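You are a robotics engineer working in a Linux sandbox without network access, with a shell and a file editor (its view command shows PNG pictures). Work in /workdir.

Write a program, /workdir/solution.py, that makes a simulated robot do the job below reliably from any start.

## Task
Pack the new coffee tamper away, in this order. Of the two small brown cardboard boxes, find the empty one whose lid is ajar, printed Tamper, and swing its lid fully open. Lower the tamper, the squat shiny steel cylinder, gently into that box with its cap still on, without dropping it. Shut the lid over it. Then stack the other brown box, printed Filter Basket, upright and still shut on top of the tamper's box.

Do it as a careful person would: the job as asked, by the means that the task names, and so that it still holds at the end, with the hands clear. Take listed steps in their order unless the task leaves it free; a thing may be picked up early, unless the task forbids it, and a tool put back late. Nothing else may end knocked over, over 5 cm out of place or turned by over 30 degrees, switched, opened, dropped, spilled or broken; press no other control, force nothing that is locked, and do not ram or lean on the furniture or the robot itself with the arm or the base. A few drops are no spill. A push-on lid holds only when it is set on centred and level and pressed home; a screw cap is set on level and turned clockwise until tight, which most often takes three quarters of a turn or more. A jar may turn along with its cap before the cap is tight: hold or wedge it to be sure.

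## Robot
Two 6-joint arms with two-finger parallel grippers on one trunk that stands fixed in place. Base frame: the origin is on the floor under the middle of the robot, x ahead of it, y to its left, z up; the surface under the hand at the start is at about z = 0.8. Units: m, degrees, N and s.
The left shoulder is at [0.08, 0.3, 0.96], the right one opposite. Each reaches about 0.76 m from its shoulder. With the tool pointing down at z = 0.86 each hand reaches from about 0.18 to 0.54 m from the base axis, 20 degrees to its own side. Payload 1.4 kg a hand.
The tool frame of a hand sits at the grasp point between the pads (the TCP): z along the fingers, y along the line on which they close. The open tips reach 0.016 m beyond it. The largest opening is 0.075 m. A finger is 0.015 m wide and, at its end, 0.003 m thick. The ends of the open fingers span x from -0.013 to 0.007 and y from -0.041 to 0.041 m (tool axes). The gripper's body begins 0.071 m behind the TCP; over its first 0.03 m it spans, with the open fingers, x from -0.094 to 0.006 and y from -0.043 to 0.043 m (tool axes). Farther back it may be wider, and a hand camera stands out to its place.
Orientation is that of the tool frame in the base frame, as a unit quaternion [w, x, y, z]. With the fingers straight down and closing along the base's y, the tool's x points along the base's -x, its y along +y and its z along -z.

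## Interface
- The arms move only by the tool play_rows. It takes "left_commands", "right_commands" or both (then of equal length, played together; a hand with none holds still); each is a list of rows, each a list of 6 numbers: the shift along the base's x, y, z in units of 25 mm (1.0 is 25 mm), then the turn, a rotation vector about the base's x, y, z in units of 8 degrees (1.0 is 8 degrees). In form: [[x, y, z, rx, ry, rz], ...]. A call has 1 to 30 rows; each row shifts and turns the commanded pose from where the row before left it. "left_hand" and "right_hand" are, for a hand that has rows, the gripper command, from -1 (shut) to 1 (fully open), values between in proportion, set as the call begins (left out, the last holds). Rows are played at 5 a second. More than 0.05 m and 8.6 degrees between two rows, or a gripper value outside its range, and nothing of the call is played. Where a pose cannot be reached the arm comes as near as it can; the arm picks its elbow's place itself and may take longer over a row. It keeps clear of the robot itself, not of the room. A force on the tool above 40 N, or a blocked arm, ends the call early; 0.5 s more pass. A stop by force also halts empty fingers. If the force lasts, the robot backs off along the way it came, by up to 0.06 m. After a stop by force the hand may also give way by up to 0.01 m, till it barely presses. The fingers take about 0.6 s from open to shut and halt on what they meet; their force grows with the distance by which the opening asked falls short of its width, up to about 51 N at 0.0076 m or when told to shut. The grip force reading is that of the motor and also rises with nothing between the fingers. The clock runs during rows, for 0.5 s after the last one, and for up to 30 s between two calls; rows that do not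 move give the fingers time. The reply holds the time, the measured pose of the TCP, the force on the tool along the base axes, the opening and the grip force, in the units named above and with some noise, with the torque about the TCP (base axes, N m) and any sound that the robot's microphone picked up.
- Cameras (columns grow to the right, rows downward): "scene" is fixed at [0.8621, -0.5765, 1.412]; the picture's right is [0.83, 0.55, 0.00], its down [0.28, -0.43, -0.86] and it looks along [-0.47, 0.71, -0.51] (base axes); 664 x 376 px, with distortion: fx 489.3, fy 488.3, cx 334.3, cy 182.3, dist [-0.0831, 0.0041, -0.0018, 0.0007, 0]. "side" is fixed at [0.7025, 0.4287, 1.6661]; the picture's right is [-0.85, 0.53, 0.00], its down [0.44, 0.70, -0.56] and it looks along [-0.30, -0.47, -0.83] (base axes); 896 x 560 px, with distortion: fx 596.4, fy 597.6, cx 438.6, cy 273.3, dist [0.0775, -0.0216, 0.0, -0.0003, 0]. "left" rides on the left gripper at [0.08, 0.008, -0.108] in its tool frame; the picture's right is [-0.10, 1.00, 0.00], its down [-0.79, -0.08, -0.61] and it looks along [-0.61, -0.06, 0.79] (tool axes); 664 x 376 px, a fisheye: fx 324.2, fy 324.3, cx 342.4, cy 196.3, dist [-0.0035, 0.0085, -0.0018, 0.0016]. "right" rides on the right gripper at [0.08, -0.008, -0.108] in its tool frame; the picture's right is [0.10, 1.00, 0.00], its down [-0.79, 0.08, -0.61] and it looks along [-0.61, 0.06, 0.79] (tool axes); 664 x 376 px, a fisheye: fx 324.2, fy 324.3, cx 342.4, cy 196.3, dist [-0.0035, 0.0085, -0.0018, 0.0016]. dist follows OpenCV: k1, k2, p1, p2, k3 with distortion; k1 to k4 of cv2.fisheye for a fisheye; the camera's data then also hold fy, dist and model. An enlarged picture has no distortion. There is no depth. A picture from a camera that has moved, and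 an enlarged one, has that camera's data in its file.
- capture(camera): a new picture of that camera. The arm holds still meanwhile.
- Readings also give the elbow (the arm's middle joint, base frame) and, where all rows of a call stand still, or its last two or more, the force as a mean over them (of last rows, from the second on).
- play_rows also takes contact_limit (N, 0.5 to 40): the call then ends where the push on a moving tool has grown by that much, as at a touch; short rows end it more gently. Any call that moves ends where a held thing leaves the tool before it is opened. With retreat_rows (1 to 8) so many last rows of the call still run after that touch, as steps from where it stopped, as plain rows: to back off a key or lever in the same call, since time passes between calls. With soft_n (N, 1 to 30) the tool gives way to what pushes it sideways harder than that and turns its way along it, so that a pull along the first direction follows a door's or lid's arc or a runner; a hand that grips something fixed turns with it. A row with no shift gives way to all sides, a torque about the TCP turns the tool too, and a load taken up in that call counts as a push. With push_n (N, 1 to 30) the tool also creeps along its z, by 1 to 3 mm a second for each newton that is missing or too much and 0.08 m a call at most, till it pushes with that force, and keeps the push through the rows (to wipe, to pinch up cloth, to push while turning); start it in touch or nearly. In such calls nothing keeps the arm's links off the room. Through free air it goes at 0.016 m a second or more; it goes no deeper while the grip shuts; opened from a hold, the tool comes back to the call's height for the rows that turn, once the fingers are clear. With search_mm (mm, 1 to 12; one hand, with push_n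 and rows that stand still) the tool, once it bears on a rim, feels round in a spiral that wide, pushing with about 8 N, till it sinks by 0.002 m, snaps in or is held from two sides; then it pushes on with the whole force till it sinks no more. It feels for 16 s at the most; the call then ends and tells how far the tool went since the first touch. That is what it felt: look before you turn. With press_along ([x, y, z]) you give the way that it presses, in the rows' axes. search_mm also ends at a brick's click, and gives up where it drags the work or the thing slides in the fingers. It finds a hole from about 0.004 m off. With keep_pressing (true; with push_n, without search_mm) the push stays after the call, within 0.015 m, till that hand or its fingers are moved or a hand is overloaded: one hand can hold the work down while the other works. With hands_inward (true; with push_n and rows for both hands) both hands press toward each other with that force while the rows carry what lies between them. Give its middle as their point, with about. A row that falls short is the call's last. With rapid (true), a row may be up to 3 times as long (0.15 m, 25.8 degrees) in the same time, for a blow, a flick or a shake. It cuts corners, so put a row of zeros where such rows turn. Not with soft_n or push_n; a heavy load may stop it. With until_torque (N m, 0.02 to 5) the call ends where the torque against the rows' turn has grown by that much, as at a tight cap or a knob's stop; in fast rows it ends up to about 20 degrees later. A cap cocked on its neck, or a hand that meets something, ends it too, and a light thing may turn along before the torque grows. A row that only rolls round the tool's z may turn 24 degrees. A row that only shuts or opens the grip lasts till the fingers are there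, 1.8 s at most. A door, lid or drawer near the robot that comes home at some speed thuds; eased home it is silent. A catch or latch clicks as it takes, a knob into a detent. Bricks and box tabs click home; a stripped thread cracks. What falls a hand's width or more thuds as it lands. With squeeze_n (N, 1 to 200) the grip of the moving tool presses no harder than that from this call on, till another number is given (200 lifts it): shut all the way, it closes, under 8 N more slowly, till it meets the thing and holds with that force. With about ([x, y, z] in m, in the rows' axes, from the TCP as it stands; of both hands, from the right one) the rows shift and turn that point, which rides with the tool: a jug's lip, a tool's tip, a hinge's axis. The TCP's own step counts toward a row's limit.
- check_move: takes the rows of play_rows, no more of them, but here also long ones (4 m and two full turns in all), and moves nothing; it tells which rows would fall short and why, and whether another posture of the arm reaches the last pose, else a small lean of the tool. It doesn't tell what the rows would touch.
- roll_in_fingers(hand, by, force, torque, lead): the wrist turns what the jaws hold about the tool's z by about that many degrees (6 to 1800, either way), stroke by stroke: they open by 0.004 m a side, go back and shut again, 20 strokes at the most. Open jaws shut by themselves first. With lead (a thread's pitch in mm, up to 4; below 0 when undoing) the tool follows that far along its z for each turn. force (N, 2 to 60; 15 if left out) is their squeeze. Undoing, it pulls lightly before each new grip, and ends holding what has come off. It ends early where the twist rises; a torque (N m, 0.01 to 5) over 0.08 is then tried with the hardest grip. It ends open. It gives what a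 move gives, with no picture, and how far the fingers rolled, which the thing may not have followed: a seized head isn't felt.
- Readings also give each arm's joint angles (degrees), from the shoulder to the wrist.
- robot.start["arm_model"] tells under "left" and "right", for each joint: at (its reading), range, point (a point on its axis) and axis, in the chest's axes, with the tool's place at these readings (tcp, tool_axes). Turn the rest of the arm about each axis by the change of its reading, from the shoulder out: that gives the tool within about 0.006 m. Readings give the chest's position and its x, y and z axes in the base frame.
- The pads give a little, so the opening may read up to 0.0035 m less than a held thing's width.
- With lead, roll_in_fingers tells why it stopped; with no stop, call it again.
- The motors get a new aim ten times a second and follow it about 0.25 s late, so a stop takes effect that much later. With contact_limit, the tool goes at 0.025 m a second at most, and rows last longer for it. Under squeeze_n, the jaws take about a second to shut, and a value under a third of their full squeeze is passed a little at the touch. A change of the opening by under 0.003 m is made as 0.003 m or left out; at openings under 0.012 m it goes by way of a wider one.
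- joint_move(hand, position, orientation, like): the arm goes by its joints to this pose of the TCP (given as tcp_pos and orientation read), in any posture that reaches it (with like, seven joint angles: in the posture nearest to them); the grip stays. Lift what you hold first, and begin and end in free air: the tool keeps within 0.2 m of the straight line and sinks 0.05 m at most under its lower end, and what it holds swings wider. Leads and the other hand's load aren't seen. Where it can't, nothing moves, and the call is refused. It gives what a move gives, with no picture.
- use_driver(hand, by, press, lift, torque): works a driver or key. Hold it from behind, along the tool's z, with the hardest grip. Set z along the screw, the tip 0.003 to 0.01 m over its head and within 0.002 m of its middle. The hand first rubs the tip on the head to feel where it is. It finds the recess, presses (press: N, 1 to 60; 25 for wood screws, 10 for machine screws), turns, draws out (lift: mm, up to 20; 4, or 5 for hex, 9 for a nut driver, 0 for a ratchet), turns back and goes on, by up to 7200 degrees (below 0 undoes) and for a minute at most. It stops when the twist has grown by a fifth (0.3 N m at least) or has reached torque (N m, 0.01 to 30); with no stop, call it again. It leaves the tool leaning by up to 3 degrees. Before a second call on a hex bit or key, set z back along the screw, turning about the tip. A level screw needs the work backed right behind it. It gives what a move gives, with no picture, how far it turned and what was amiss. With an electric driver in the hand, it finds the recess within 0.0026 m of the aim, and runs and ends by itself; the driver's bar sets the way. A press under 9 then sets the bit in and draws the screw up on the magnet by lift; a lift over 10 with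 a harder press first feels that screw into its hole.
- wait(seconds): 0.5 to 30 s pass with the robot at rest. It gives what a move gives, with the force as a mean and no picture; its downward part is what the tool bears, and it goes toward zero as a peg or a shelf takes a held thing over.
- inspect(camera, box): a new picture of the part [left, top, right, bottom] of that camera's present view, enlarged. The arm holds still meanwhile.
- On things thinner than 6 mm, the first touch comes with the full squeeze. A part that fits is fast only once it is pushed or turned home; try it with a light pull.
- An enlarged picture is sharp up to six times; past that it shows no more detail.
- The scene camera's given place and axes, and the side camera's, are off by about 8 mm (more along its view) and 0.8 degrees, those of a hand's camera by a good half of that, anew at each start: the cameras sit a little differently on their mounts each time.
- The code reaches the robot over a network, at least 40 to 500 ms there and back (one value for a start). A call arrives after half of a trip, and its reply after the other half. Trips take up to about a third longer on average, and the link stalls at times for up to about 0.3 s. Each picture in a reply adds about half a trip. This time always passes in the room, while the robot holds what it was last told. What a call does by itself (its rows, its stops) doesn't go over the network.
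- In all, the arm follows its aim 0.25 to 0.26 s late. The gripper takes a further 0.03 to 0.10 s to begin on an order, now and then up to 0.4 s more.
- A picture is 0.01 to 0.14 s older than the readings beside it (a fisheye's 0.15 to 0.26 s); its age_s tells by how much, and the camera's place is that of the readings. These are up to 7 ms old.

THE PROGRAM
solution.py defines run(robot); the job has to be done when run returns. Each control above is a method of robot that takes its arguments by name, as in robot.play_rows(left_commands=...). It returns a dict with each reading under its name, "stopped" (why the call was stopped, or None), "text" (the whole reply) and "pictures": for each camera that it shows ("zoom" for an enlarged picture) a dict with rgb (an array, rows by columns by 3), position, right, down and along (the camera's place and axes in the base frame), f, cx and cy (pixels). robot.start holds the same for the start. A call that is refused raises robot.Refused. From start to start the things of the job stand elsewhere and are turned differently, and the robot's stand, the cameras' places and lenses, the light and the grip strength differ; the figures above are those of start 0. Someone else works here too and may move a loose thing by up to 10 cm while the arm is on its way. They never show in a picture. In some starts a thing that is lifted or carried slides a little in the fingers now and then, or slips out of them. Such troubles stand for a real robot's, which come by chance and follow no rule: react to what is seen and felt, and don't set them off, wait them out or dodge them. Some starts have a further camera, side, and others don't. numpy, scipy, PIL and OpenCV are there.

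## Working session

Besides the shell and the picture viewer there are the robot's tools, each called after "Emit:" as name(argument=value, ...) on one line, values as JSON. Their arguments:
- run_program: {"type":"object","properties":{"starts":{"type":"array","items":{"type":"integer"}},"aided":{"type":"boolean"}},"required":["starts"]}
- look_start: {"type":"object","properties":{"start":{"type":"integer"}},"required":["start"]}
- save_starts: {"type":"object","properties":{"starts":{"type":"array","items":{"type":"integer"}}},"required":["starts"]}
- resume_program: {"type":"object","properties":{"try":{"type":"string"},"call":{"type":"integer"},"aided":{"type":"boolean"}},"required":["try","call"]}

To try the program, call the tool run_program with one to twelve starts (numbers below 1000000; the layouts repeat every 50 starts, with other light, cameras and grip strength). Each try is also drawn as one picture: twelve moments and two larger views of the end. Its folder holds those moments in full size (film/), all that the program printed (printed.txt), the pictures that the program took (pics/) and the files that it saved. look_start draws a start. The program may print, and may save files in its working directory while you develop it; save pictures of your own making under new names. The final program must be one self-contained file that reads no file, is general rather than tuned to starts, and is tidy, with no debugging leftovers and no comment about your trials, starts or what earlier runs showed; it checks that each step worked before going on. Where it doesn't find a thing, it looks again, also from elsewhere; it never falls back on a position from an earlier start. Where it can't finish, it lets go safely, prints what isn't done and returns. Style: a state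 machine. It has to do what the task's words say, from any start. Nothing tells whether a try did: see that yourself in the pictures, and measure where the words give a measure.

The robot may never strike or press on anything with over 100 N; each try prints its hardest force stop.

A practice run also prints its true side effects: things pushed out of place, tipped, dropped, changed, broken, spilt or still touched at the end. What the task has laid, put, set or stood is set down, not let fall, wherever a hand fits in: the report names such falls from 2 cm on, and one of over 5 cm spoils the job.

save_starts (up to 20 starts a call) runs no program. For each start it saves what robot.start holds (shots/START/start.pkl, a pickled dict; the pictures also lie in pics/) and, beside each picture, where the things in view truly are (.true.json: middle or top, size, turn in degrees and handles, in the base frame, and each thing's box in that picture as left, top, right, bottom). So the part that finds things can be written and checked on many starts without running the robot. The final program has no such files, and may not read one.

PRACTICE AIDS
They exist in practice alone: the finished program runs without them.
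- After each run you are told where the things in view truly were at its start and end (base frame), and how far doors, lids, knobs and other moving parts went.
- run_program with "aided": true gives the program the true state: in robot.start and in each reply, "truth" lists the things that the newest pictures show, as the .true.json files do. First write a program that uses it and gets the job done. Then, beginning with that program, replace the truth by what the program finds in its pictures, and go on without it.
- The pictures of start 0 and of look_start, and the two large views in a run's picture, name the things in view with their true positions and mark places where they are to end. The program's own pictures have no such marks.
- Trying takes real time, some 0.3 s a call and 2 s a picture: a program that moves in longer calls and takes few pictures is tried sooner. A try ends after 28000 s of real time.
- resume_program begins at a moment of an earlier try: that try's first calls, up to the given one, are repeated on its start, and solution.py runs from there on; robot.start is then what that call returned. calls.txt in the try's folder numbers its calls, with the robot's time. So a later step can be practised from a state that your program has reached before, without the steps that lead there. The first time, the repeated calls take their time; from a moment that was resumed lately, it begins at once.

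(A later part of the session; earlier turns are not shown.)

```bash
cd /workdir; ls; cat mk.sh; cat src/head.py; cat src/vision.py
```

```text
camvar.py
devlib.py
fingers_ba.py
mk.sh
mont.py
pics
reach.py
runs
shots
solution.py
src
start0
t1.py
t2.py
t3.py
t4.py
t5.py
tab.py
v
cat src/head.py src/vision.py src/arm.py src/dev.py src/$1.py > solution.py
import math

import cv2
import numpy as np
from scipy.spatial.transform import Rotation as Rot

TABLE_Z = 0.80
UP = np.array([0.0, 0.0, 1.0])


def unit(v):
    v = np.asarray(v, float)
    return v / np.linalg.norm(v, axis=-1, keepdims=True)


def rotvec(v):
    return cv2.Rodrigues(np.asarray(v, float))[0]


def about_z(angle):
    return rotvec(angle * UP)

# ---------------------------------------------------------------- pictures

BINS = 12


class View:
    """A picture with its camera model and a mask of what the robot hides in it."""

    def __init__(self, pic, mount=None):
        self.rgb = pic["rgb"]
        self.h, self.w = self.rgb.shape[:2]
        self.R = Rot.from_matrix(np.array([pic["right"], pic["down"], pic["along"]]).T).as_matrix()
        self.p = np.array(pic["position"], float)
        if mount is not None:
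            self.p = self.p + self.R @ mount[:3]
            self.R = self.R @ rotvec(mount[3:])
        self.f = np.array([pic["f"], pic.get("fy", pic["f"])])
        self.c = np.array([pic["cx"], pic["cy"]])
        self.fisheye = pic.get("model") == "fisheye"
        self.k = np.r_[pic.get("dist", []), np.zeros(5)][:5]
        self.blocked = np.zeros((self.h, self.w), np.uint8)
        self._features = None

    def pixels(self, P):
        C = (P - self.p) @ self.R
        k = self.k
        if self.fisheye:
            r = np.hypot(C[..., 0], C[..., 1]) + 1e-12
            t = np.arctan2(r, C[..., 2])
            t2 = t * t
            s = t * (1 + t2 * (k[0] + t2 * (k[1] + t2 * (k[2] + t2 * k[3])))) / r
            xy = C[..., :2] * s[..., None]
        else:
            z = np.maximum(C[..., 2], 1e-3)
            x, y = C[..., 0] / z, C[..., 1] / z
            r2 = np.minimum(x * x + y * y, 1.5)
            s = 1 + r2 * (k[0] + r2 * (k[1] + r2 * k[4]))
            xy = np.stack([x * s + 2 * k[2] * x * y + k[3] * (r2 + 2 * x * x),
                           y * s + k[2] * (r2 + 2 * y * y) + 2 * k[3] * x * y], -1)
        return xy * self.f + self.c

    def scale(self, point):
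        """Pixels per metre at this point."""
        d = point - self.p
        return self.f[0] / (np.linalg.norm(d) if self.fisheye else max(d @ self.R[:, 2], 0.02))

    def normals(self, P, T):
        uv = self.pixels(P)
        t = self.pixels(P + 1e-4 * T) - uv
        t /= np.linalg.norm(t, axis=-1, keepdims=True) + 1e-12
        return uv, np.stack([-t[..., 1], t[..., 0]], -1)

    def block(self, points, margin=3):
        """Marks the hull of these points as hidden."""
        if ((points - self.p) @ self.R[:, 2]).min() > 0.01:
            hull = cv2.convexHull(np.clip(self.pixels(points), -4000, 4000).round().astype(np.int32))
            cv2.fillConvexPoly(self.blocked, hull, 1)
            cv2.polylines(self.blocked, [hull], True, 1, 2 * margin + 1)

    def shows(self, uv):
        u, v = uv[..., 0], uv[..., 1]
        inside = (u > 3) & (u < self.w - 4) & (v > 3) & (v < self.h - 4)
        free = self.blocked[np.clip(v, 0, self.h - 1).astype(int), np.clip(u, 0, self.w - 1).astype(int)] == 0
        return inside & free

    @property
    def features(self):
        if self._features is None:
            self._features = features(self.rgb, 0.9)
        return self._features


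def features(rgb, blur):
    """Lightness and two hues, as logarithms so that shade hardly changes their steps."""
    im = cv2.GaussianBlur(rgb.astype(np.float32), (0, 0), blur)
    r, g, b = im[..., 0], im[..., 1], im[..., 2]
    return np.dstack([np.log(0.4 * r + 0.5 * g + 0.1 * b + 14),
                      2.2 * np.log((g + 10) / (r + 18)),
                      0.8 * np.log((b + 25) / (g + 25))])


def lookup(image, uv):
    uv = uv.astype(np.float32)
    flat = uv.reshape(-1, uv.shape[-2], 2)
    out = cv2.remap(image, flat[..., 0], flat[..., 1], cv2.INTER_LINEAR, borderMode=cv2.BORDER_REPLICATE)
    return out.reshape(uv.shape[:-1] + image.shape[2:])


def find_edges(feat, uv, n, reach, kind):
    """Offset along each normal to the likeliest edge of its kind, and that edge's strength."""
    s = np.arange(-reach - 2.5, reach + 2.51, 0.5)
    t = np.stack([-n[:, 1], n[:, 0]], 1)
    line = uv[:, None] + s[None, :, None] * n[:, None]
    profile = sum(lookup(feat, line + k * t[:, None]) for k in (-3, -1.5, 0, 1.5, 3)) / 5
    step = (profile[:, 6:-2] - profile[:, 2:-6]) / 2
    light = profile[..., 0]
    ridge = np.maximum(light[:, 4:-4] - (light[:, :-8] + light[:, 8:]) / 2, 0) * 0.7
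    g = np.linalg.norm(step, axis=2)
    g = np.where((kind == RIDGE)[:, None], ridge, g)
    g = np.where((abs(kind) == 1)[:, None] & (step[..., 0] * kind[:, None] < 0), 0, g)
    s = s[5:-5]
    a, b, c = g[:, :-2], g[:, 1:-1], g[:, 2:]
    merit = np.where((b >= a) & (b > c), np.sqrt(b) * np.exp(-0.7 * (s / reach) ** 2), 0)
    i, j = np.arange(len(uv)), merit.argmax(1)
    a, b, c, found = a[i, j], b[i, j], c[i, j], merit[i, j] > 0
    offset = s[j] + 0.25 * (a - c) / np.minimum(a - 2 * b + c, -1e-9)
    return np.where(found, offset, 0), np.where(found, b, 0)


class EdgeMaps:
    """How near an edge of each direction is, around a point of a view and at several widths."""

    def __init__(self, view, point, radius, pixel=0.001):
        scale = view.scale(point)
        self.zoom = min(1.0, 1 / (pixel * scale))
        self.per_metre = scale * self.zoom
        centre = view.pixels(point)
        size = np.array([view.w, view.h])
        self.corner = np.clip(centre - radius * scale, 0, size - 16).astype(int)
        end = np.clip(centre + radius * scale, self.corner + 16, size).astype(int)
        crop = np.s_[self.corner[1]:end[1], self.corner[0]:end[0]]
        rgb = cv2.resize(view.rgb[crop], None, fx=self.zoom, fy=self.zoom, interpolation=cv2.INTER_AREA)
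        free = cv2.resize(1 - view.blocked[crop], rgb.shape[1::-1], interpolation=cv2.INTER_NEAREST)
        feat = features(rgb, 0.7)
        gx, gy = cv2.Sobel(feat, -1, 1, 0) / 8, cv2.Sobel(feat, -1, 0, 1) / 8
        x, y = np.meshgrid(np.arange(-5, 6), np.arange(-5, 6))
        self.sharp = []
        for angle in np.arange(BINS) * np.pi / BINS:
            c, s = np.cos(angle), np.sin(angle)
            along = np.exp(-(x * c + y * s) ** 2 / 0.7 - (y * c - x * s) ** 2 / 14).astype(np.float32)
            across = np.linalg.norm(cv2.filter2D(gx * np.float32(c) + gy * np.float32(s), -1, along / along.sum()), axis=2)
            other = np.linalg.norm(gy * np.float32(c) - gx * np.float32(s), axis=2)
            e = np.maximum(across - 0.6 * cv2.GaussianBlur(other, (0, 0), 1.5) - 0.004, 0)
            self.sharp.append(e / (e + 0.03) * free)
        self.free, self.levels = free, {}

    def level(self, width):
        if width not in self.levels:
            disc = cv2.getStructuringElement(cv2.MORPH_ELLIPSE, (2 * width + 1, 2 * width + 1))
            maps = [cv2.GaussianBlur(cv2.dilate(m, disc), (0, 0), 0.5 + 0.6 * width) for m in self.sharp]
            maps = [m - 0.6 * cv2.blur(m, (8 * width + 13,) * 2) for m in maps]
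            neutral = 0.12
            self.levels[width] = np.pad(np.where(self.free > 0, maps, neutral), ((0, 0), (1, 1), (1, 1)),
                                        constant_values=neutral).astype(np.float32)
        return self.levels[width]

    def score(self, uv, n, width):
        maps = self.level(width)
        bins = np.round(np.arctan2(n[..., 1], n[..., 0]) / np.pi * BINS).astype(int) % BINS
        at = (uv - self.corner + 0.5) * self.zoom + 1
        u = np.clip(at[..., 0], 0, maps.shape[2] - 1).astype(int)
        v = np.clip(at[..., 1], 0, maps.shape[1] - 1).astype(int)
        return maps[bins, v, u].mean(-1)


# ---------------------------------------------------------------- models of the things

STEP, RIDGE = 0, 2      # kinds of edge; +1 and -1 are steps that grow lighter or darker along the normal


def segment(a, b, step=0.004, trim=0.003):
    length = np.linalg.norm(b - a)
    trim = min(trim, length / 4)
    s = np.linspace(trim, length - trim, max(2, round(length / step)))
    return a + s[:, None] * (b - a) / length, np.tile((b - a) / length, (len(s), 1))


def behind_panels(P, eye, panels):
    """Which of the points a rectangle (corner, side, side) hides from the eye."""
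    hidden = np.zeros(len(P), bool)
    ray = unit(eye - P)
    for o, u, v, n in panels:
        gap, slope = (o - P) @ n, ray @ n
        along = gap / np.where(abs(slope) < 1e-6, 1e-6, slope)
        Q = P + along[:, None] * ray - o
        a, b = Q @ u / (u @ u), Q @ v / (v @ v)
        hidden |= (along > 0) & (abs(gap) > 0.0016) & (abs(a - 0.5) < 0.51) & (abs(b - 0.5) < 0.51)
    return hidden


class Box:
    """A carton with a hinged lid. Origin under its middle; x away from the hinge, y along it."""

    WALL, FLAP = 0.001, 0.014

    def __init__(self, depth, width, height, shut=False):
        self.a, self.b, self.height, self.shut = depth / 2, width / 2, height, shut
        self.hinge = np.array([-self.a + 0.0005, 0, height + 0.001])
        self.lid_length = depth - 0.002

    def outline(self, eye, lid):
        """Points on the edges, their directions and kinds, and which of them the eye sees."""
        a, b = self.a, self.b
        foot = np.array([[a, -b, 0], [a, b, 0], [-a, b, 0], [-a, -b, 0]])
        normals = np.array([[1.0, 0, 0], [0, 1, 0], [-1, 0, 0], [0, -1, 0]])
        facing = (unit(eye - foot) * normals).sum(1) > 0.03
        top = (self.height + self.WALL * self.shut) * UP
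        lines, panels = [], []
        for i in range(4):
            p, q = foot[i], foot[(i + 1) % 4]
            panels.append((p, q - p, top, normals[i]))
            inset = -self.WALL * normals[i] * (facing[i] and not self.shut and i != 2)
            lines.append((p + top + inset, q + top + inset))
            if facing[i]:
                lines.append((p, q))
            if facing[i] or facing[i - 1]:
                lines.append((p, p + top))
        if not self.shut:
            out, under = np.array([np.cos(lid), 0, np.sin(lid)]), np.array([np.sin(lid), 0, -np.cos(lid)])
            side, slim = np.array([0, b, 0]), np.array([0, b - 0.002, 0])
            tip, flap = self.hinge + self.lid_length * out, self.FLAP * under
            lines += [(self.hinge + side, tip + side), (self.hinge - side, tip - side), (tip - side, tip + side),
                      (tip + flap - 0.9 * slim, tip + flap + 0.9 * slim),
                      (tip + slim, tip + slim + 0.8 * flap), (tip - slim, tip - slim + 0.8 * flap)]
            panels += [(self.hinge - side, 2 * side, tip - self.hinge, under), (tip - slim, 2 * slim, flap, out)]
        P, T = map(np.vstack, zip(*[segment(p, q) for p, q in lines]))
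        return P, T, np.full(len(P), STEP), ~behind_panels(P, eye, panels)


class Tamper:
    """The tamper standing on its cap, narrow end up. Origin under its middle."""

    height, radius, neck, shoulder = 0.065, 0.029, 0.0245, 0.050
    RINGS = ((0.0245, 0.065, STEP), (0.0248, 0.051, -1), (0.0288, 0.024, RIDGE), (0.0288, 0.0427, RIDGE),
             (0.0283, 0.0005, STEP))

    def outline(self, eye, lid):
        heading, distance = np.arctan2(eye[1], eye[0]), max(np.hypot(eye[0], eye[1]), 0.03)
        parts = []
        for radius, z, kind in self.RINGS:
            whole = z == self.height
            span = np.pi * 47 / 48 if whole else 0.92 * np.arccos(radius / distance)
            t = heading + np.linspace(-span, span, 48 if whole else 20)
            P = np.stack([radius * np.cos(t), radius * np.sin(t), np.full(len(t), z)], 1)
            parts.append((P, np.stack([np.sin(t), -np.cos(t), 0 * t], 1), np.full(len(t), kind)))
        for radius, low, high in ((self.radius, 0.002, 0.045), (self.neck, 0.054, self.height)):
            for side in (-1, 1):
                t = heading + side * np.arccos(radius / distance)
                at = radius * np.array([np.cos(t), np.sin(t), 0])
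                P, T = segment(at + low * UP, at + high * UP, trim=0.001)
                parts.append((P, T, np.full(len(P), STEP)))
        P, T, kind = (np.concatenate(x) for x in zip(*parts))
        return P, T, kind, np.ones(len(P), bool)


# ---------------------------------------------------------------- fitting models to pictures

class Pose:
    """Where a thing stands, how far its lid is open, and how well a picture bears that out."""

    def __init__(self, p, R=np.eye(3), lid=0.0):
        self.p, self.R, self.lid = np.array(p, float), R, lid
        self.support, self.seen, self.spread = 0.0, 0.0, np.full(7, np.inf)

    @property
    def yaw(self):
        return np.arctan2(self.R[1, 0], self.R[0, 0])

    def at(self, local):
        return self.p + np.asarray(local) @ self.R.T

    def local(self, point):
        return (point - self.p) @ self.R

    def moved(self, x):
        """Shifted by x[:3], turned about its top by x[3:6], the lid by x[6]."""
        pivot, turn = self.at([0, 0, 0.06]), rotvec(x[3:6])
        return Pose(pivot + turn @ (self.p - pivot) + x[:3], turn @ self.R, self.lid + x[6])


def linearise(view, model, pose):
    """The model's visible edge points in the picture, and how they move with the pose."""
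    eye = pose.local(view.p)
    P, T, kind, visible = model.outline(eye, pose.lid)
    swung = model.outline(eye, pose.lid + 1e-4)[0]
    P, T, kind, swung = P[visible], T[visible], kind[visible], swung[visible]
    world = pose.at(P)
    uv, n = view.normals(world, T @ pose.R.T)
    arm = world - pose.at([0, 0, 0.06])
    shifted = [world + 1e-4 * e for e in np.eye(3)] + [world + 1e-4 * np.cross(e, arm) for e in np.eye(3)]
    J = (view.pixels(np.array(shifted + [pose.at(swung)])) - uv) / 1e-4
    return uv, n, kind, J


def search(view, model, prior, sigma, maps=None):
    """The pose near the prior whose outline lies best on the picture's edges, by narrowing samples."""
    rng = np.random.default_rng(0)
    maps = maps or EdgeMaps(view, prior.at([0, 0, 0.05]), 0.1 + 3 * sigma[:3].max())
    mean, cov = np.zeros(7), np.diag(sigma ** 2)
    first = int(np.clip(0.35 * sigma[:3].max() * maps.per_metre, 1, 5))
    for width in np.linspace(first, 0.6, 8).round().astype(int):
        uv, n, _, J = linearise(view, model, prior.moved(mean))
        x = rng.multivariate_normal(mean, cov, 2500 if width == first else 900)
        moved = uv + ((x - mean) @ J.reshape(7, -1)).reshape(len(x), -1, 2)
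        merit = maps.score(moved, n, width) - 0.003 * ((x / sigma) ** 2).sum(1)
        best = x[np.argsort(-merit)[:25]]
        mean = best[:8].mean(0)
        cov = 0.7 * (best - mean).T @ (best - mean) / len(best) + 0.15 * cov + np.diag((0.03 * sigma) ** 2)
    return mean


def refine(view, model, prior, sigma, x):
    """Least squares on the nearest edges, beginning at the prior moved by x."""
    per_mm = view.scale(prior.at([0, 0, 0.05])) / 1000
    for reach_mm in (2.5, 1.8, 1.2, 1.2):
        reach = max(reach_mm * per_mm, 1.0 + reach_mm / 2)
        uv, n, kind, J = linearise(view, model, prior.moved(x))
        shown = view.shows(uv)
        if shown.sum() < 12:
            return prior.moved(x)
        offset, strength = find_edges(view.features, uv[shown], n[shown], reach, kind[shown])
        A = (J[:, shown] * n[shown]).sum(2).T
        noise = max(0.5 * per_mm, 0.8)
        trust = strength ** 2 / (strength ** 2 + 0.03 ** 2) / noise ** 2
        dx = np.zeros(7)
        for _ in range(5):
            w = trust / (1 + ((offset - A @ dx) / (0.35 * reach)) ** 2)
            H = A.T @ (w[:, None] * A) + np.diag(sigma ** -2.0)
            dx = np.linalg.solve(H, A.T @ (w * offset) - x / sigma ** 2)
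        x = x + dx
    pose = prior.moved(x)
    close = np.exp(-0.5 * ((offset - A @ dx) / (1.1 * noise)) ** 2)
    pose.support = float(np.mean(close * trust * noise ** 2))
    pose.seen = float(shown.mean())
    pose.spread = np.sqrt(np.diag(np.linalg.inv(H)))
    return pose


def fit(view, model, prior, sigma, maps=None):
    return refine(view, model, prior, sigma, search(view, model, prior, sigma, maps))


def slack(shift, height, tilt, yaw, lid):
    """How far a pose may be off: metres, metres, degrees, degrees, degrees."""
    return np.r_[shift, shift, height, np.radians([tilt, tilt, yaw, lid])] + 1e-5
```

```bash
cd /workdir; cat src/arm.py; cat src/dev.py; cat src/e3.py; cat devlib.py; cat tab.py; cat mont.py
```

```text
# ---------------------------------------------------------------- the hand's shape (tool axes, metres)

MAX_OPENING = 0.075
TIP = np.array([-0.001, 0.0, 0.016])
FINGER_OUTLINE = np.array([[-43.4, 1.9, -27.0], [-7.8, 0.4, 15.7], [5.5, 0.2, 16.0], [5.5, 3.0, 16.1],
                           [6.2, 7.4, -11.6], [7.0, 23.7, -52.9]]) / 1000
FINGER_SECTIONS = np.array([[16, -7.8, 5.5, 3.0], [-11.6, -31, 6.2, 7.4], [-27, -44, 6.5, 13.5],
                            [-53, -85, 7, 24], [-68, -94, 7, 25]]) / 1000     # z, least x, most x, thickness


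def finger_points(opening, side, heights):
    """Points round one finger at the given tool z."""
    low, high, thick = (np.interp(-heights, -FINGER_SECTIONS[:, 0], FINGER_SECTIONS[:, i]) for i in (1, 2, 3))
    return np.array([[x, side * (opening / 2 + y), z] for z, a, b, t in zip(heights, low, high, thick)
                     for x in np.linspace(a, b, 2 + int((b - a) / 0.015)) for y in (0, t)])


def block_points(low, high, count=3):
    return np.stack(np.meshgrid(*np.linspace(low, high, count).T), -1).reshape(-1, 3)


HAND_BODY = [block_points([-0.094, -0.045, -0.092], [0.006, 0.045, -0.068], 5),
             block_points([-0.072, -0.028, -0.19], [-0.016, 0.028, -0.092], 4)]
HAND_CAMERA = np.vstack([block_points([0.068, -0.018, -0.132], [0.095, 0.018, -0.104]),
                         np.linspace([-0.015, 0, -0.12], [0.07, 0, -0.12], 6)])


def hand_points(opening):
    heights = np.r_[0.016:-0.03:-0.006, -0.04:-0.07:-0.012]
    return np.vstack([finger_points(opening, 1, heights), finger_points(opening, -1, heights), HAND_CAMERA] + HAND_BODY)


def pointing(heading, tilt, roll=0.0):
    """Tool orientation leaning from straight down toward a heading, rolled about its own z (radians)."""
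    return about_z(heading) @ rotvec([0, -tilt, 0]) @ np.diag([-1.0, 1, -1]) @ about_z(roll)


def turn_between(R0, R1):
    return Rot.from_matrix(R1 @ R0.T).as_rotvec()


def wrap(angle, period=2 * np.pi):
    return (angle + period / 2) % period - period / 2


# ---------------------------------------------------------------- arms

class Kinematics:
    """Forward and inverse kinematics from the robot's own arm model."""

    def __init__(self, model, chest):
        self.used = [i for i, axis in enumerate(model["axis"]) if np.linalg.norm(axis) > 0.5]
        self.rest = np.radians(model["at"])[self.used]
        self.limits = np.radians(model["range"])[self.used]
        self.points = np.array(model["point"])[self.used] + chest
        self.axes = unit(np.array(model["axis"])[self.used])
        self.tcp = np.array(model["tcp"]) + chest
        self.tool = Rot.from_matrix(np.array(model["tool_axes"]).T).as_matrix()
        P, A = self.points, self.axes
        wrist = P[5] + A[5] * ((P[4] - P[5]) @ A[5])
        self.base = P[0]
        self.wrist = (wrist - self.tcp) @ self.tool
        self.shoulder = np.hypot(*(P[1] - P[0])[:2]), P[1, 2]
        self.links = [np.linalg.norm(d) for d in (P[2] - P[1], P[3] - P[2], wrist - P[3])]
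        self.zero = self._angles(self.tcp, self.tool)[0]
        self.signs = np.array([np.sign((self._angles(*self.forward(self.rest + 0.05 * e)[:2])[0] - self.zero) @ e)
                               for e in np.eye(6)])

    def forward(self, q):
        """Tool position and orientation, and a point on each joint's axis."""
        R, t, joints = np.eye(3), np.zeros(3), []
        for axis, point, angle in zip(self.axes, self.points, q - self.rest):
            joints.append(R @ point + t)
            turn = rotvec(axis * angle)
            t, R = t + R @ (point - turn @ point), R @ turn
        return R @ self.tcp + t, R @ self.tool, np.array(joints)

    def _angles(self, p, R):
        upper, fore, drop = self.links
        x, y, z = p + R @ self.wrist - [self.base[0], self.base[1], self.shoulder[1]]
        heading = math.atan2(y, x)
        out = np.array([math.cos(heading), math.sin(heading), 0])
        across = np.array([-out[1], out[0], 0])
        pitch = math.atan2(R[2, 2], R[:, 2] @ out)
        r, z = math.hypot(x, y) - self.shoulder[0] - drop * math.cos(pitch), z - drop * math.sin(pitch)
        span = math.hypot(r, z)
        bend = math.acos(np.clip((span ** 2 - upper ** 2 - fore ** 2) / (2 * upper * fore), -1, 1))
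        lift = math.atan2(z, r) + math.atan2(fore * math.sin(bend), upper + fore * math.cos(bend))
        swing = math.asin(np.clip(R[:, 2] @ across, -1, 1))
        roll = math.atan2(R[:, 0] @ across, R[:, 1] @ across)
        return np.array([heading, lift, bend, wrap(pitch - lift + bend), swing, roll]), upper + fore - span

    def inverse(self, p, R):
        """Joint angles, and the room left to the nearest limit (radians; below 0 is out of reach)."""
        angles, spare = self._angles(p, R)
        q = self.rest + self.signs * wrap(angles - self.zero)
        return q, min((q - self.limits[:, 0]).min(), (self.limits[:, 1] - q).min(), (spare - 0.002) * 10)


class Arm:
    """One arm with its hand and camera."""

    def __init__(self, robot, side, readings):
        self.robot, self.side, self.readings = robot, side, readings
        self.kin = Kinematics(readings["arm_model"][side], np.array(readings["chest position"]))
        self.home = self.p, self.R
        self.mount = np.zeros(6)
        self.error = np.zeros(3), np.eye(3)

    def read(self, name):
        return self.readings[f"{self.side}_{name}"]

    @property
    def p(self):
        return np.array(self.read("tcp_pos"))

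    @property
    def R(self):
        return Rot.from_quat(np.roll(self.read("orientation"), -1)).as_matrix()

    @property
    def q(self):
        return np.radians(self.read("joint angles"))[self.kin.used]

    @property
    def opening(self):
        return self.read("opening")

    def heading_to(self, point):
        return math.atan2(point[1] - self.kin.base[1], point[0] - self.kin.base[0])

    def room(self, p, R):
        return self.kin.inverse(p, R)[1]

    # ---- moving

    def play(self, poses, opening=None, hold=0, **options):
        """Goes through the poses, one a row. Returns why it was stopped, or None."""
        rows, (p0, R0) = [], (self.p, self.R)
        for p, R in poses:
            row = np.r_[(p - p0) / 0.025, np.degrees(turn_between(R0, R)) / 8]
            parts = 1 + int(max(np.linalg.norm(row[:3]) / 1.9, np.linalg.norm(row[3:]) / 1.05))
            rows += [(row / parts).tolist()] * parts
            p0, R0 = p, R
        rows += [[0.0] * 6] * hold
        if opening is not None:
            options[f"{self.side}_hand"] = float(np.clip(2 * opening / MAX_OPENING - 1, -1, 1))
        for first in range(0, len(rows), 30):
            reply = self.robot.play_rows(**{f"{self.side}_commands": rows[first:first + 30]}, **options)
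            self.readings.update(reply)
            if reply["stopped"]:
                return reply["stopped"]
        return None

    def line(self, p, R=None, speed=0.1, **options):
        """Straight to the pose, easing in and out; speed in metres a second."""
        p0, R0 = self.p, self.R
        turn = turn_between(R0, R0 if R is None else R)
        rows = math.ceil(max(np.linalg.norm(p - p0) / (0.2 * speed), np.linalg.norm(turn) / 0.09, 0.5))
        return self.play([(p0 + s * (p - p0), rotvec(s * turn) @ R0) for s in eased(rows)], **options)

    def settle(self, p, R, within=0.001, tries=3, **options):
        """Takes up what sag and friction leave between the reading and the pose."""
        for _ in range(tries):
            if np.linalg.norm(p - self.p) < within and np.linalg.norm(turn_between(self.R, R)) < 0.015:
                break
            self.line(p, R, 0.03, **options)

    def swing_path(self, start, end, steps=None):
        """Poses between two poses along which every joint turns evenly, so all are within reach."""
        q0, q1 = (np.clip(self.kin.inverse(*pose)[0], *self.kin.limits.T) for pose in (start, end))
        steps = steps or eased(math.ceil(max(np.linalg.norm(end[0] - start[0]) / 0.028, abs(q1 - q0).max() / 0.09, 1)))
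        return [self.kin.forward(q0 + s * (q1 - q0))[:2] for s in steps[:-1]] + [end]

    def grip(self, opening, force=200):
        return self.play([], opening, hold=7 if opening == 0 else 4, squeeze_n=force)

    # ---- seeing

    def view_of(self, pic):
        view = View(pic, self.mount)
        p, R = self.p, self.R
        for side in (1, -1):
            for top, bottom in zip(FINGER_SECTIONS[:, 0], FINGER_SECTIONS[1:, 0]):
                view.block(p + finger_points(self.opening, side, np.linspace(top, bottom, 3)) @ R.T)
        view.block(p + block_points([-0.094, -0.07, -0.075], [0.007, 0.07, -0.064], 6) @ R.T)
        return view

    def look(self):
        return self.view_of(self.robot.capture(camera=self.side)["pictures"][self.side])

    def calibrate(self, pic):
        """Finds how the camera really sits on the hand from the open fingers' outline."""
        parts = [segment(*(FINGER_OUTLINE[i:i + 2] + [0, self.opening / 2, 0]) * [1, side, 1], 0.003, 0.001)
                 for side in (1, -1) for i in range(len(FINGER_OUTLINE) - 1)]
        P, T = (np.vstack(x) @ self.R.T for x in zip(*parts))
        P, feat = P + self.p, features(pic["rgb"], 0.8)
        sigma = np.array([0.0027, 0.0027, 0.005, 0.004, 0.004, 0.005])
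        results = []
        for shift in block_points([-0.004, -0.004, -0.007], [0.004, 0.004, 0.007]):
            x = np.r_[shift, 0, 0, 0]
            for reach in (8, 5, 3, 2):
                uv, n = View(pic, x).normals(P, T)
                offset, strength = find_edges(feat, uv, n, reach, np.full(len(P), STEP))
                A = np.array([((View(pic, x + 1e-5 * e).pixels(P) - uv) * n).sum(1) / 1e-5 for e in np.eye(6)]).T
                trust, dx = strength / (strength + 0.05), np.zeros(6)
                for _ in range(5):
                    w = 2 * trust / (1 + ((offset - A @ dx) / (0.25 * reach)) ** 2)
                    dx = np.linalg.solve(A.T @ (w[:, None] * A) + np.diag(sigma ** -2), A.T @ (w * offset) - x / sigma ** 2)
                x = x + dx
            results.append((w.mean() / 2, x))
        support, self.mount = max(results, key=lambda r: r[0])
        return support


def eased(rows):
    """Fractions of a way, in steps that grow and shrink gently."""
    if rows < 3:
        return list(np.arange(1, rows + 1) / rows)
    steps = np.r_[0.3, 0.7, np.ones(rows - 2), 0.7, 0.3]
    return list(np.cumsum(steps) / steps.sum())


# ===== DEV
import pickle, io, contextlib, traceback
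class Rec:
    def __init__(s, robot):
        s.r = robot; s.start = robot.start; s.Refused = robot.Refused; s.log = []; s.truth = {}; s.n = 0; s.quiet = False
        s.see(robot.start); s.state = {k: v for k, v in robot.start.items() if k != 'pictures'}
    def see(s, r):
        for t in r.get('truth', []): s.truth[t['name']] = t
    def __getattr__(s, name):
        def f(**k):
            r = getattr(s.r, name)(**k); s.see(r); s.n += 1
            s.state.update({a: b for a, b in r.items() if a != 'pictures'})
            s.log.append((name, k, {a: b for a, b in s.state.items() if a != 'arm_model'}, {c: {a: b for a, b in p.items() if a != 'rgb'} for c, p in r['pictures'].items()}))
            if name == 'play_rows':
                h = 'left' if 'left_commands' in k else 'right'
                extra = [l[:150] for l in r['text'].split('\n') if not l.startswith(('left_', 'right_', 'chest', 't:')) and 'joints allow' not in l]
                print('  #%d t%.0f %s' % (s.n, r['t'], h[0]), r[h + '_tcp_pos'], 'F', r[h + '_ft_force'], 'op', r[h + '_opening'], r[h + '_finger_force'], r['stopped'] or '', extra or '')
            return r
        return f
    def pose(s, name):
        t = s.truth[name]
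        if name == 'coffee tamper': return Pose(np.r_[t['centre'][:2], t['foot_top_z'][1] - 0.065])
        return Pose(np.r_[t['centre'][:2], t['foot_top_z'][0]], about_z(np.radians(t['yaw'] + 90)), np.radians(s.truth.get(name + ' lid', {}).get('now', 0)))
    def tell(s, names=('tamper box',)):
        T = s.truth
        print('  TRUE', ' | '.join('%s %s y%s t%s' % (n, T[n]['centre'], T[n]['yaw'], T[n]['tilt']) for n in names if n in T), 'lid', T.get('tamper box lid', {}).get('now'))
def overlay(v, items, size=360, rad=0.085, text=''):
    c = v.pixels(items[0][1].at([0, 0, 0.055])); r = rad * v.scale(items[0][1].at([0, 0, 0.055])); S = size / 2 / r
    M = np.array([[S, 0, size / 2 - S * c[0]], [0, S, size / 2 - S * c[1]]])
    im = (255 * (v.rgb[:, :, ::-1] / 255.) ** 0.75).astype(np.uint8); im[v.blocked > 0] = im[v.blocked > 0] * 0.75 + np.array([50, 0, 0])
    im = cv2.warpAffine(im, M, (size, size), flags=cv2.INTER_LINEAR)
    for (m, p), col in zip(items, ((0, 255, 0), (255, 255, 0), (255, 0, 255))):
        P, T, k, vis = m.outline(p.local(v.p), p.lid)
        for u in v.pixels(p.at(P[vis])): cv2.circle(im, tuple((np.clip(u @ M[:, :2].T + M[:, 2], -999, 999) * 4).round().astype(int)), 4, col, -1, cv2.LINE_AA, 2)
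    cv2.putText(im, text + ' s%.2f v%.2f' % (items[0][1].support, items[0][1].seen), (3, 14), 0, 0.45, (255, 255, 255), 1)
    return im
SHOTS = []
def desc(p):
    return '%s yaw %.1f tilt %s lid %.1f s%.2f v%.2f' % ((p.p * 1000).round(1), np.degrees(p.yaw), np.degrees(p.R[:2, 2]).round(1), np.degrees(p.lid), p.support, p.seen)
def run(robot):
    rec = Rec(robot)
    with open('out.txt', 'w') as f, contextlib.redirect_stdout(f):
        try: exp(rec)
        except Exception: traceback.print_exc(file=f)
    pickle.dump((rec.log, {k: v for k, v in robot.start.items() if k != 'pictures'}), open('log.pkl', 'wb'))
    for i, im in enumerate(SHOTS): cv2.imwrite('fit_%03d.jpg' % i, im)
def exp(rec):
    TB=Box(.066,.068,.068)
    rd=dict(rec.start);a=Arm(rec,'right',rd)
    a.calibrate(rec.start['pictures']['right'])
    b0=rec.pose('tamper box');hd=a.heading_to(b0.p)
    a.line(a.p+0.09*UP)
    def tool(tilt,roll): return pointing(hd,np.radians(tilt),np.radians(roll))
    R=tool(12,0);p=b0.at([0.02,0,0.145]);print(a.room(p,R))
    a.play(a.swing_path((a.p,a.R),(p,R)),hold=1)
    def see(prior,sg):
        v=a.look();b=fit(v,TB,prior,sg);print('box',desc(b));rec.tell();SHOTS.append(overlay(v,[(TB,b)]));return b
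    b=see(b0,slack(.012,.008,3,4,3))
    R=tool(18,90);print(a.room(p,R))
    a.line(b.at([0.045,0,0.135]),R,opening=0.0,squeeze_n=5,hold=2)
    b=see(b,slack(.008,.006,3,4,3))
    def tip(lid,back=0):
        out,under=np.array([np.cos(lid),0,np.sin(lid)]),np.array([np.sin(lid),0,-np.cos(lid)])
        d=np.interp(np.degrees(lid),[44,100,115,150],[0.024,0.005,0.005,0.012])
        return b.at(TB.hinge+TB.lid_length*out+TB.FLAP*under+[0.003+0.16*d+back,0,-d])-R@TIP
    for k in range(3):
        a.line(tip(b.lid,0.005)+0.05*UP);a.line(tip(b.lid,0.005),R,0.05);a.settle(tip(b.lid,0.005),R)
        old=b;b=see(rec.pose('tamper box'),slack(.006,.004,2,3,3))
        if np.linalg.norm(old.p-b.p)<0.008:break
        a.line(a.p+0.05*UP)
    for l in (44,50,57,64,72,80,88,96,104,112,120,130,140,150,156):
        a.line(tip(np.radians(l)),R,0.02);print(l,end='');rec.tell()
        if rec.truth['tamper box']['tilt']>15:
            a.line(a.p+b.R@[0.035,0,0.0]);rec.tell();break
    a.line(a.p+b.R@[0.01,0,0.04]);rec.tell()
    rec.wait(seconds=5);rec.tell()
    b.lid=np.radians(rec.truth['tamper box lid']['now'])
    b=see(b,slack(.008,.006,3,4,10))
import json,glob,pickle,cv2,numpy as np
from mont import mont
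def loadpic(f):
    p=json.load(open(f[:-4]+'.json'));p['rgb']=cv2.imread(f)[:,:,::-1].copy();return p
def quatR(q):
    from scipy.spatial.transform import Rotation as Rot
    return Rot.from_quat([q[1],q[2],q[3],q[0]]).as_matrix()
def overlay(v,items,size=420,rad=0.085,text=''):
    c=v.pixels(items[0][1].at([0,0,0.055]));r=rad*v.scale(items[0][1].at([0,0,0.055]));S=size/2/r
    M=np.array([[S,0,size/2-S*c[0]],[0,S,size/2-S*c[1]]])
    im=(255*(v.rgb[:,:,::-1]/255.)**0.75).astype(np.uint8);im[v.blocked>0]=im[v.blocked>0]*0.7+np.array([60,0,0])
    im=cv2.warpAffine(im,M,(size,size),flags=cv2.INTER_CUBIC)
    for (m,p),col in zip(items,((0,255,0),(255,255,0),(255,0,255))):
        P,T,k,vis=m.outline(p.local(v.p),p.lid)
        for u in v.pixels(p.at(P[vis])): cv2.circle(im,tuple(((u@M[:,:2].T+M[:,2])*4).round().astype(int)),4,col,-1,cv2.LINE_AA,2)
    cv2.putText(im,text+' s%.2f v%.2f'%(items[0][1].support,items[0][1].seen),(3,14),0,0.45,(255,255,255),1)
    return im
def truth_pose(ns,T,name):
    Pose,az=ns['Pose'],ns['about_z'];t=T[name]
    if name=='coffee tamper': return Pose(np.r_[t['centre'][:2],t['foot_top_z'][1]-0.065])
    l=T.get(name+' lid',{})
    return Pose(np.r_[t['centre'][:2],t['foot_top_z'][0]],az(np.radians(t['yaw']+90)),np.radians(l.get('now',0)))
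import pickle,json,glob,sys,numpy as np
def truth(s):
    T={}
    for f in sorted(glob.glob(f'shots/{s}/pics/*.true.json')):
        for t in json.load(open(f))['things']:
            T.setdefault(t['name'],t)
    return T
if __name__=='__main__':
  for s in range(60):
    try: st=pickle.load(open(f'shots/{s}/start.pkl','rb'))
    except: continue
    T=truth(s)
    def g(n,k):
        return T.get(n,{}).get(k)
    tb=T['tamper box'];tl=T['tamper box lid']
    d=np.array(tb['centre'][:2])-tl['pivot'][:2]
    print(s,'side' in st['pictures'],'TB',tb['centre'],tb['size'],'front',round(np.degrees(np.arctan2(d[1],d[0]))),'lid',tl['now'],'T',g('coffee tamper','centre'),g('coffee tamper','size'),'BB',g('basket box','centre'),g('basket box','yaw'),g('basket box','size'),'cam',st['pictures']['scene']['position'].round(2))
import sys,cv2,numpy as np
def mont(ims,cols,out,w=None):
    if w: ims=[cv2.resize(i,(w,int(i.shape[0]*w/i.shape[1])),interpolation=cv2.INTER_AREA if w<i.shape[1] else cv2.INTER_CUBIC) for i in ims]
    H=max(i.shape[0] for i in ims);W=max(i.shape[1] for i in ims)
    rows=(len(ims)+cols-1)//cols
    M=np.zeros((rows*H,cols*W,3),np.uint8)
    for k,i in enumerate(ims):
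        M[k//cols*H:k//cols*H+i.shape[0],k%cols*W:k%cols*W+i.shape[1]]=i
    cv2.imwrite(out,M)
if __name__=='__main__':
    out=sys.argv[1];cols=int(sys.argv[2]);w=int(sys.argv[3])
    ims=[]
    for f in sys.argv[4:]:
        i=cv2.imread(f); cv2.putText(i,f.split("/")[-1],(5,i.shape[0]-6),0,0.45,(0,255,0),1); ims.append(i)
    mont(ims,cols,out,w or None)
```

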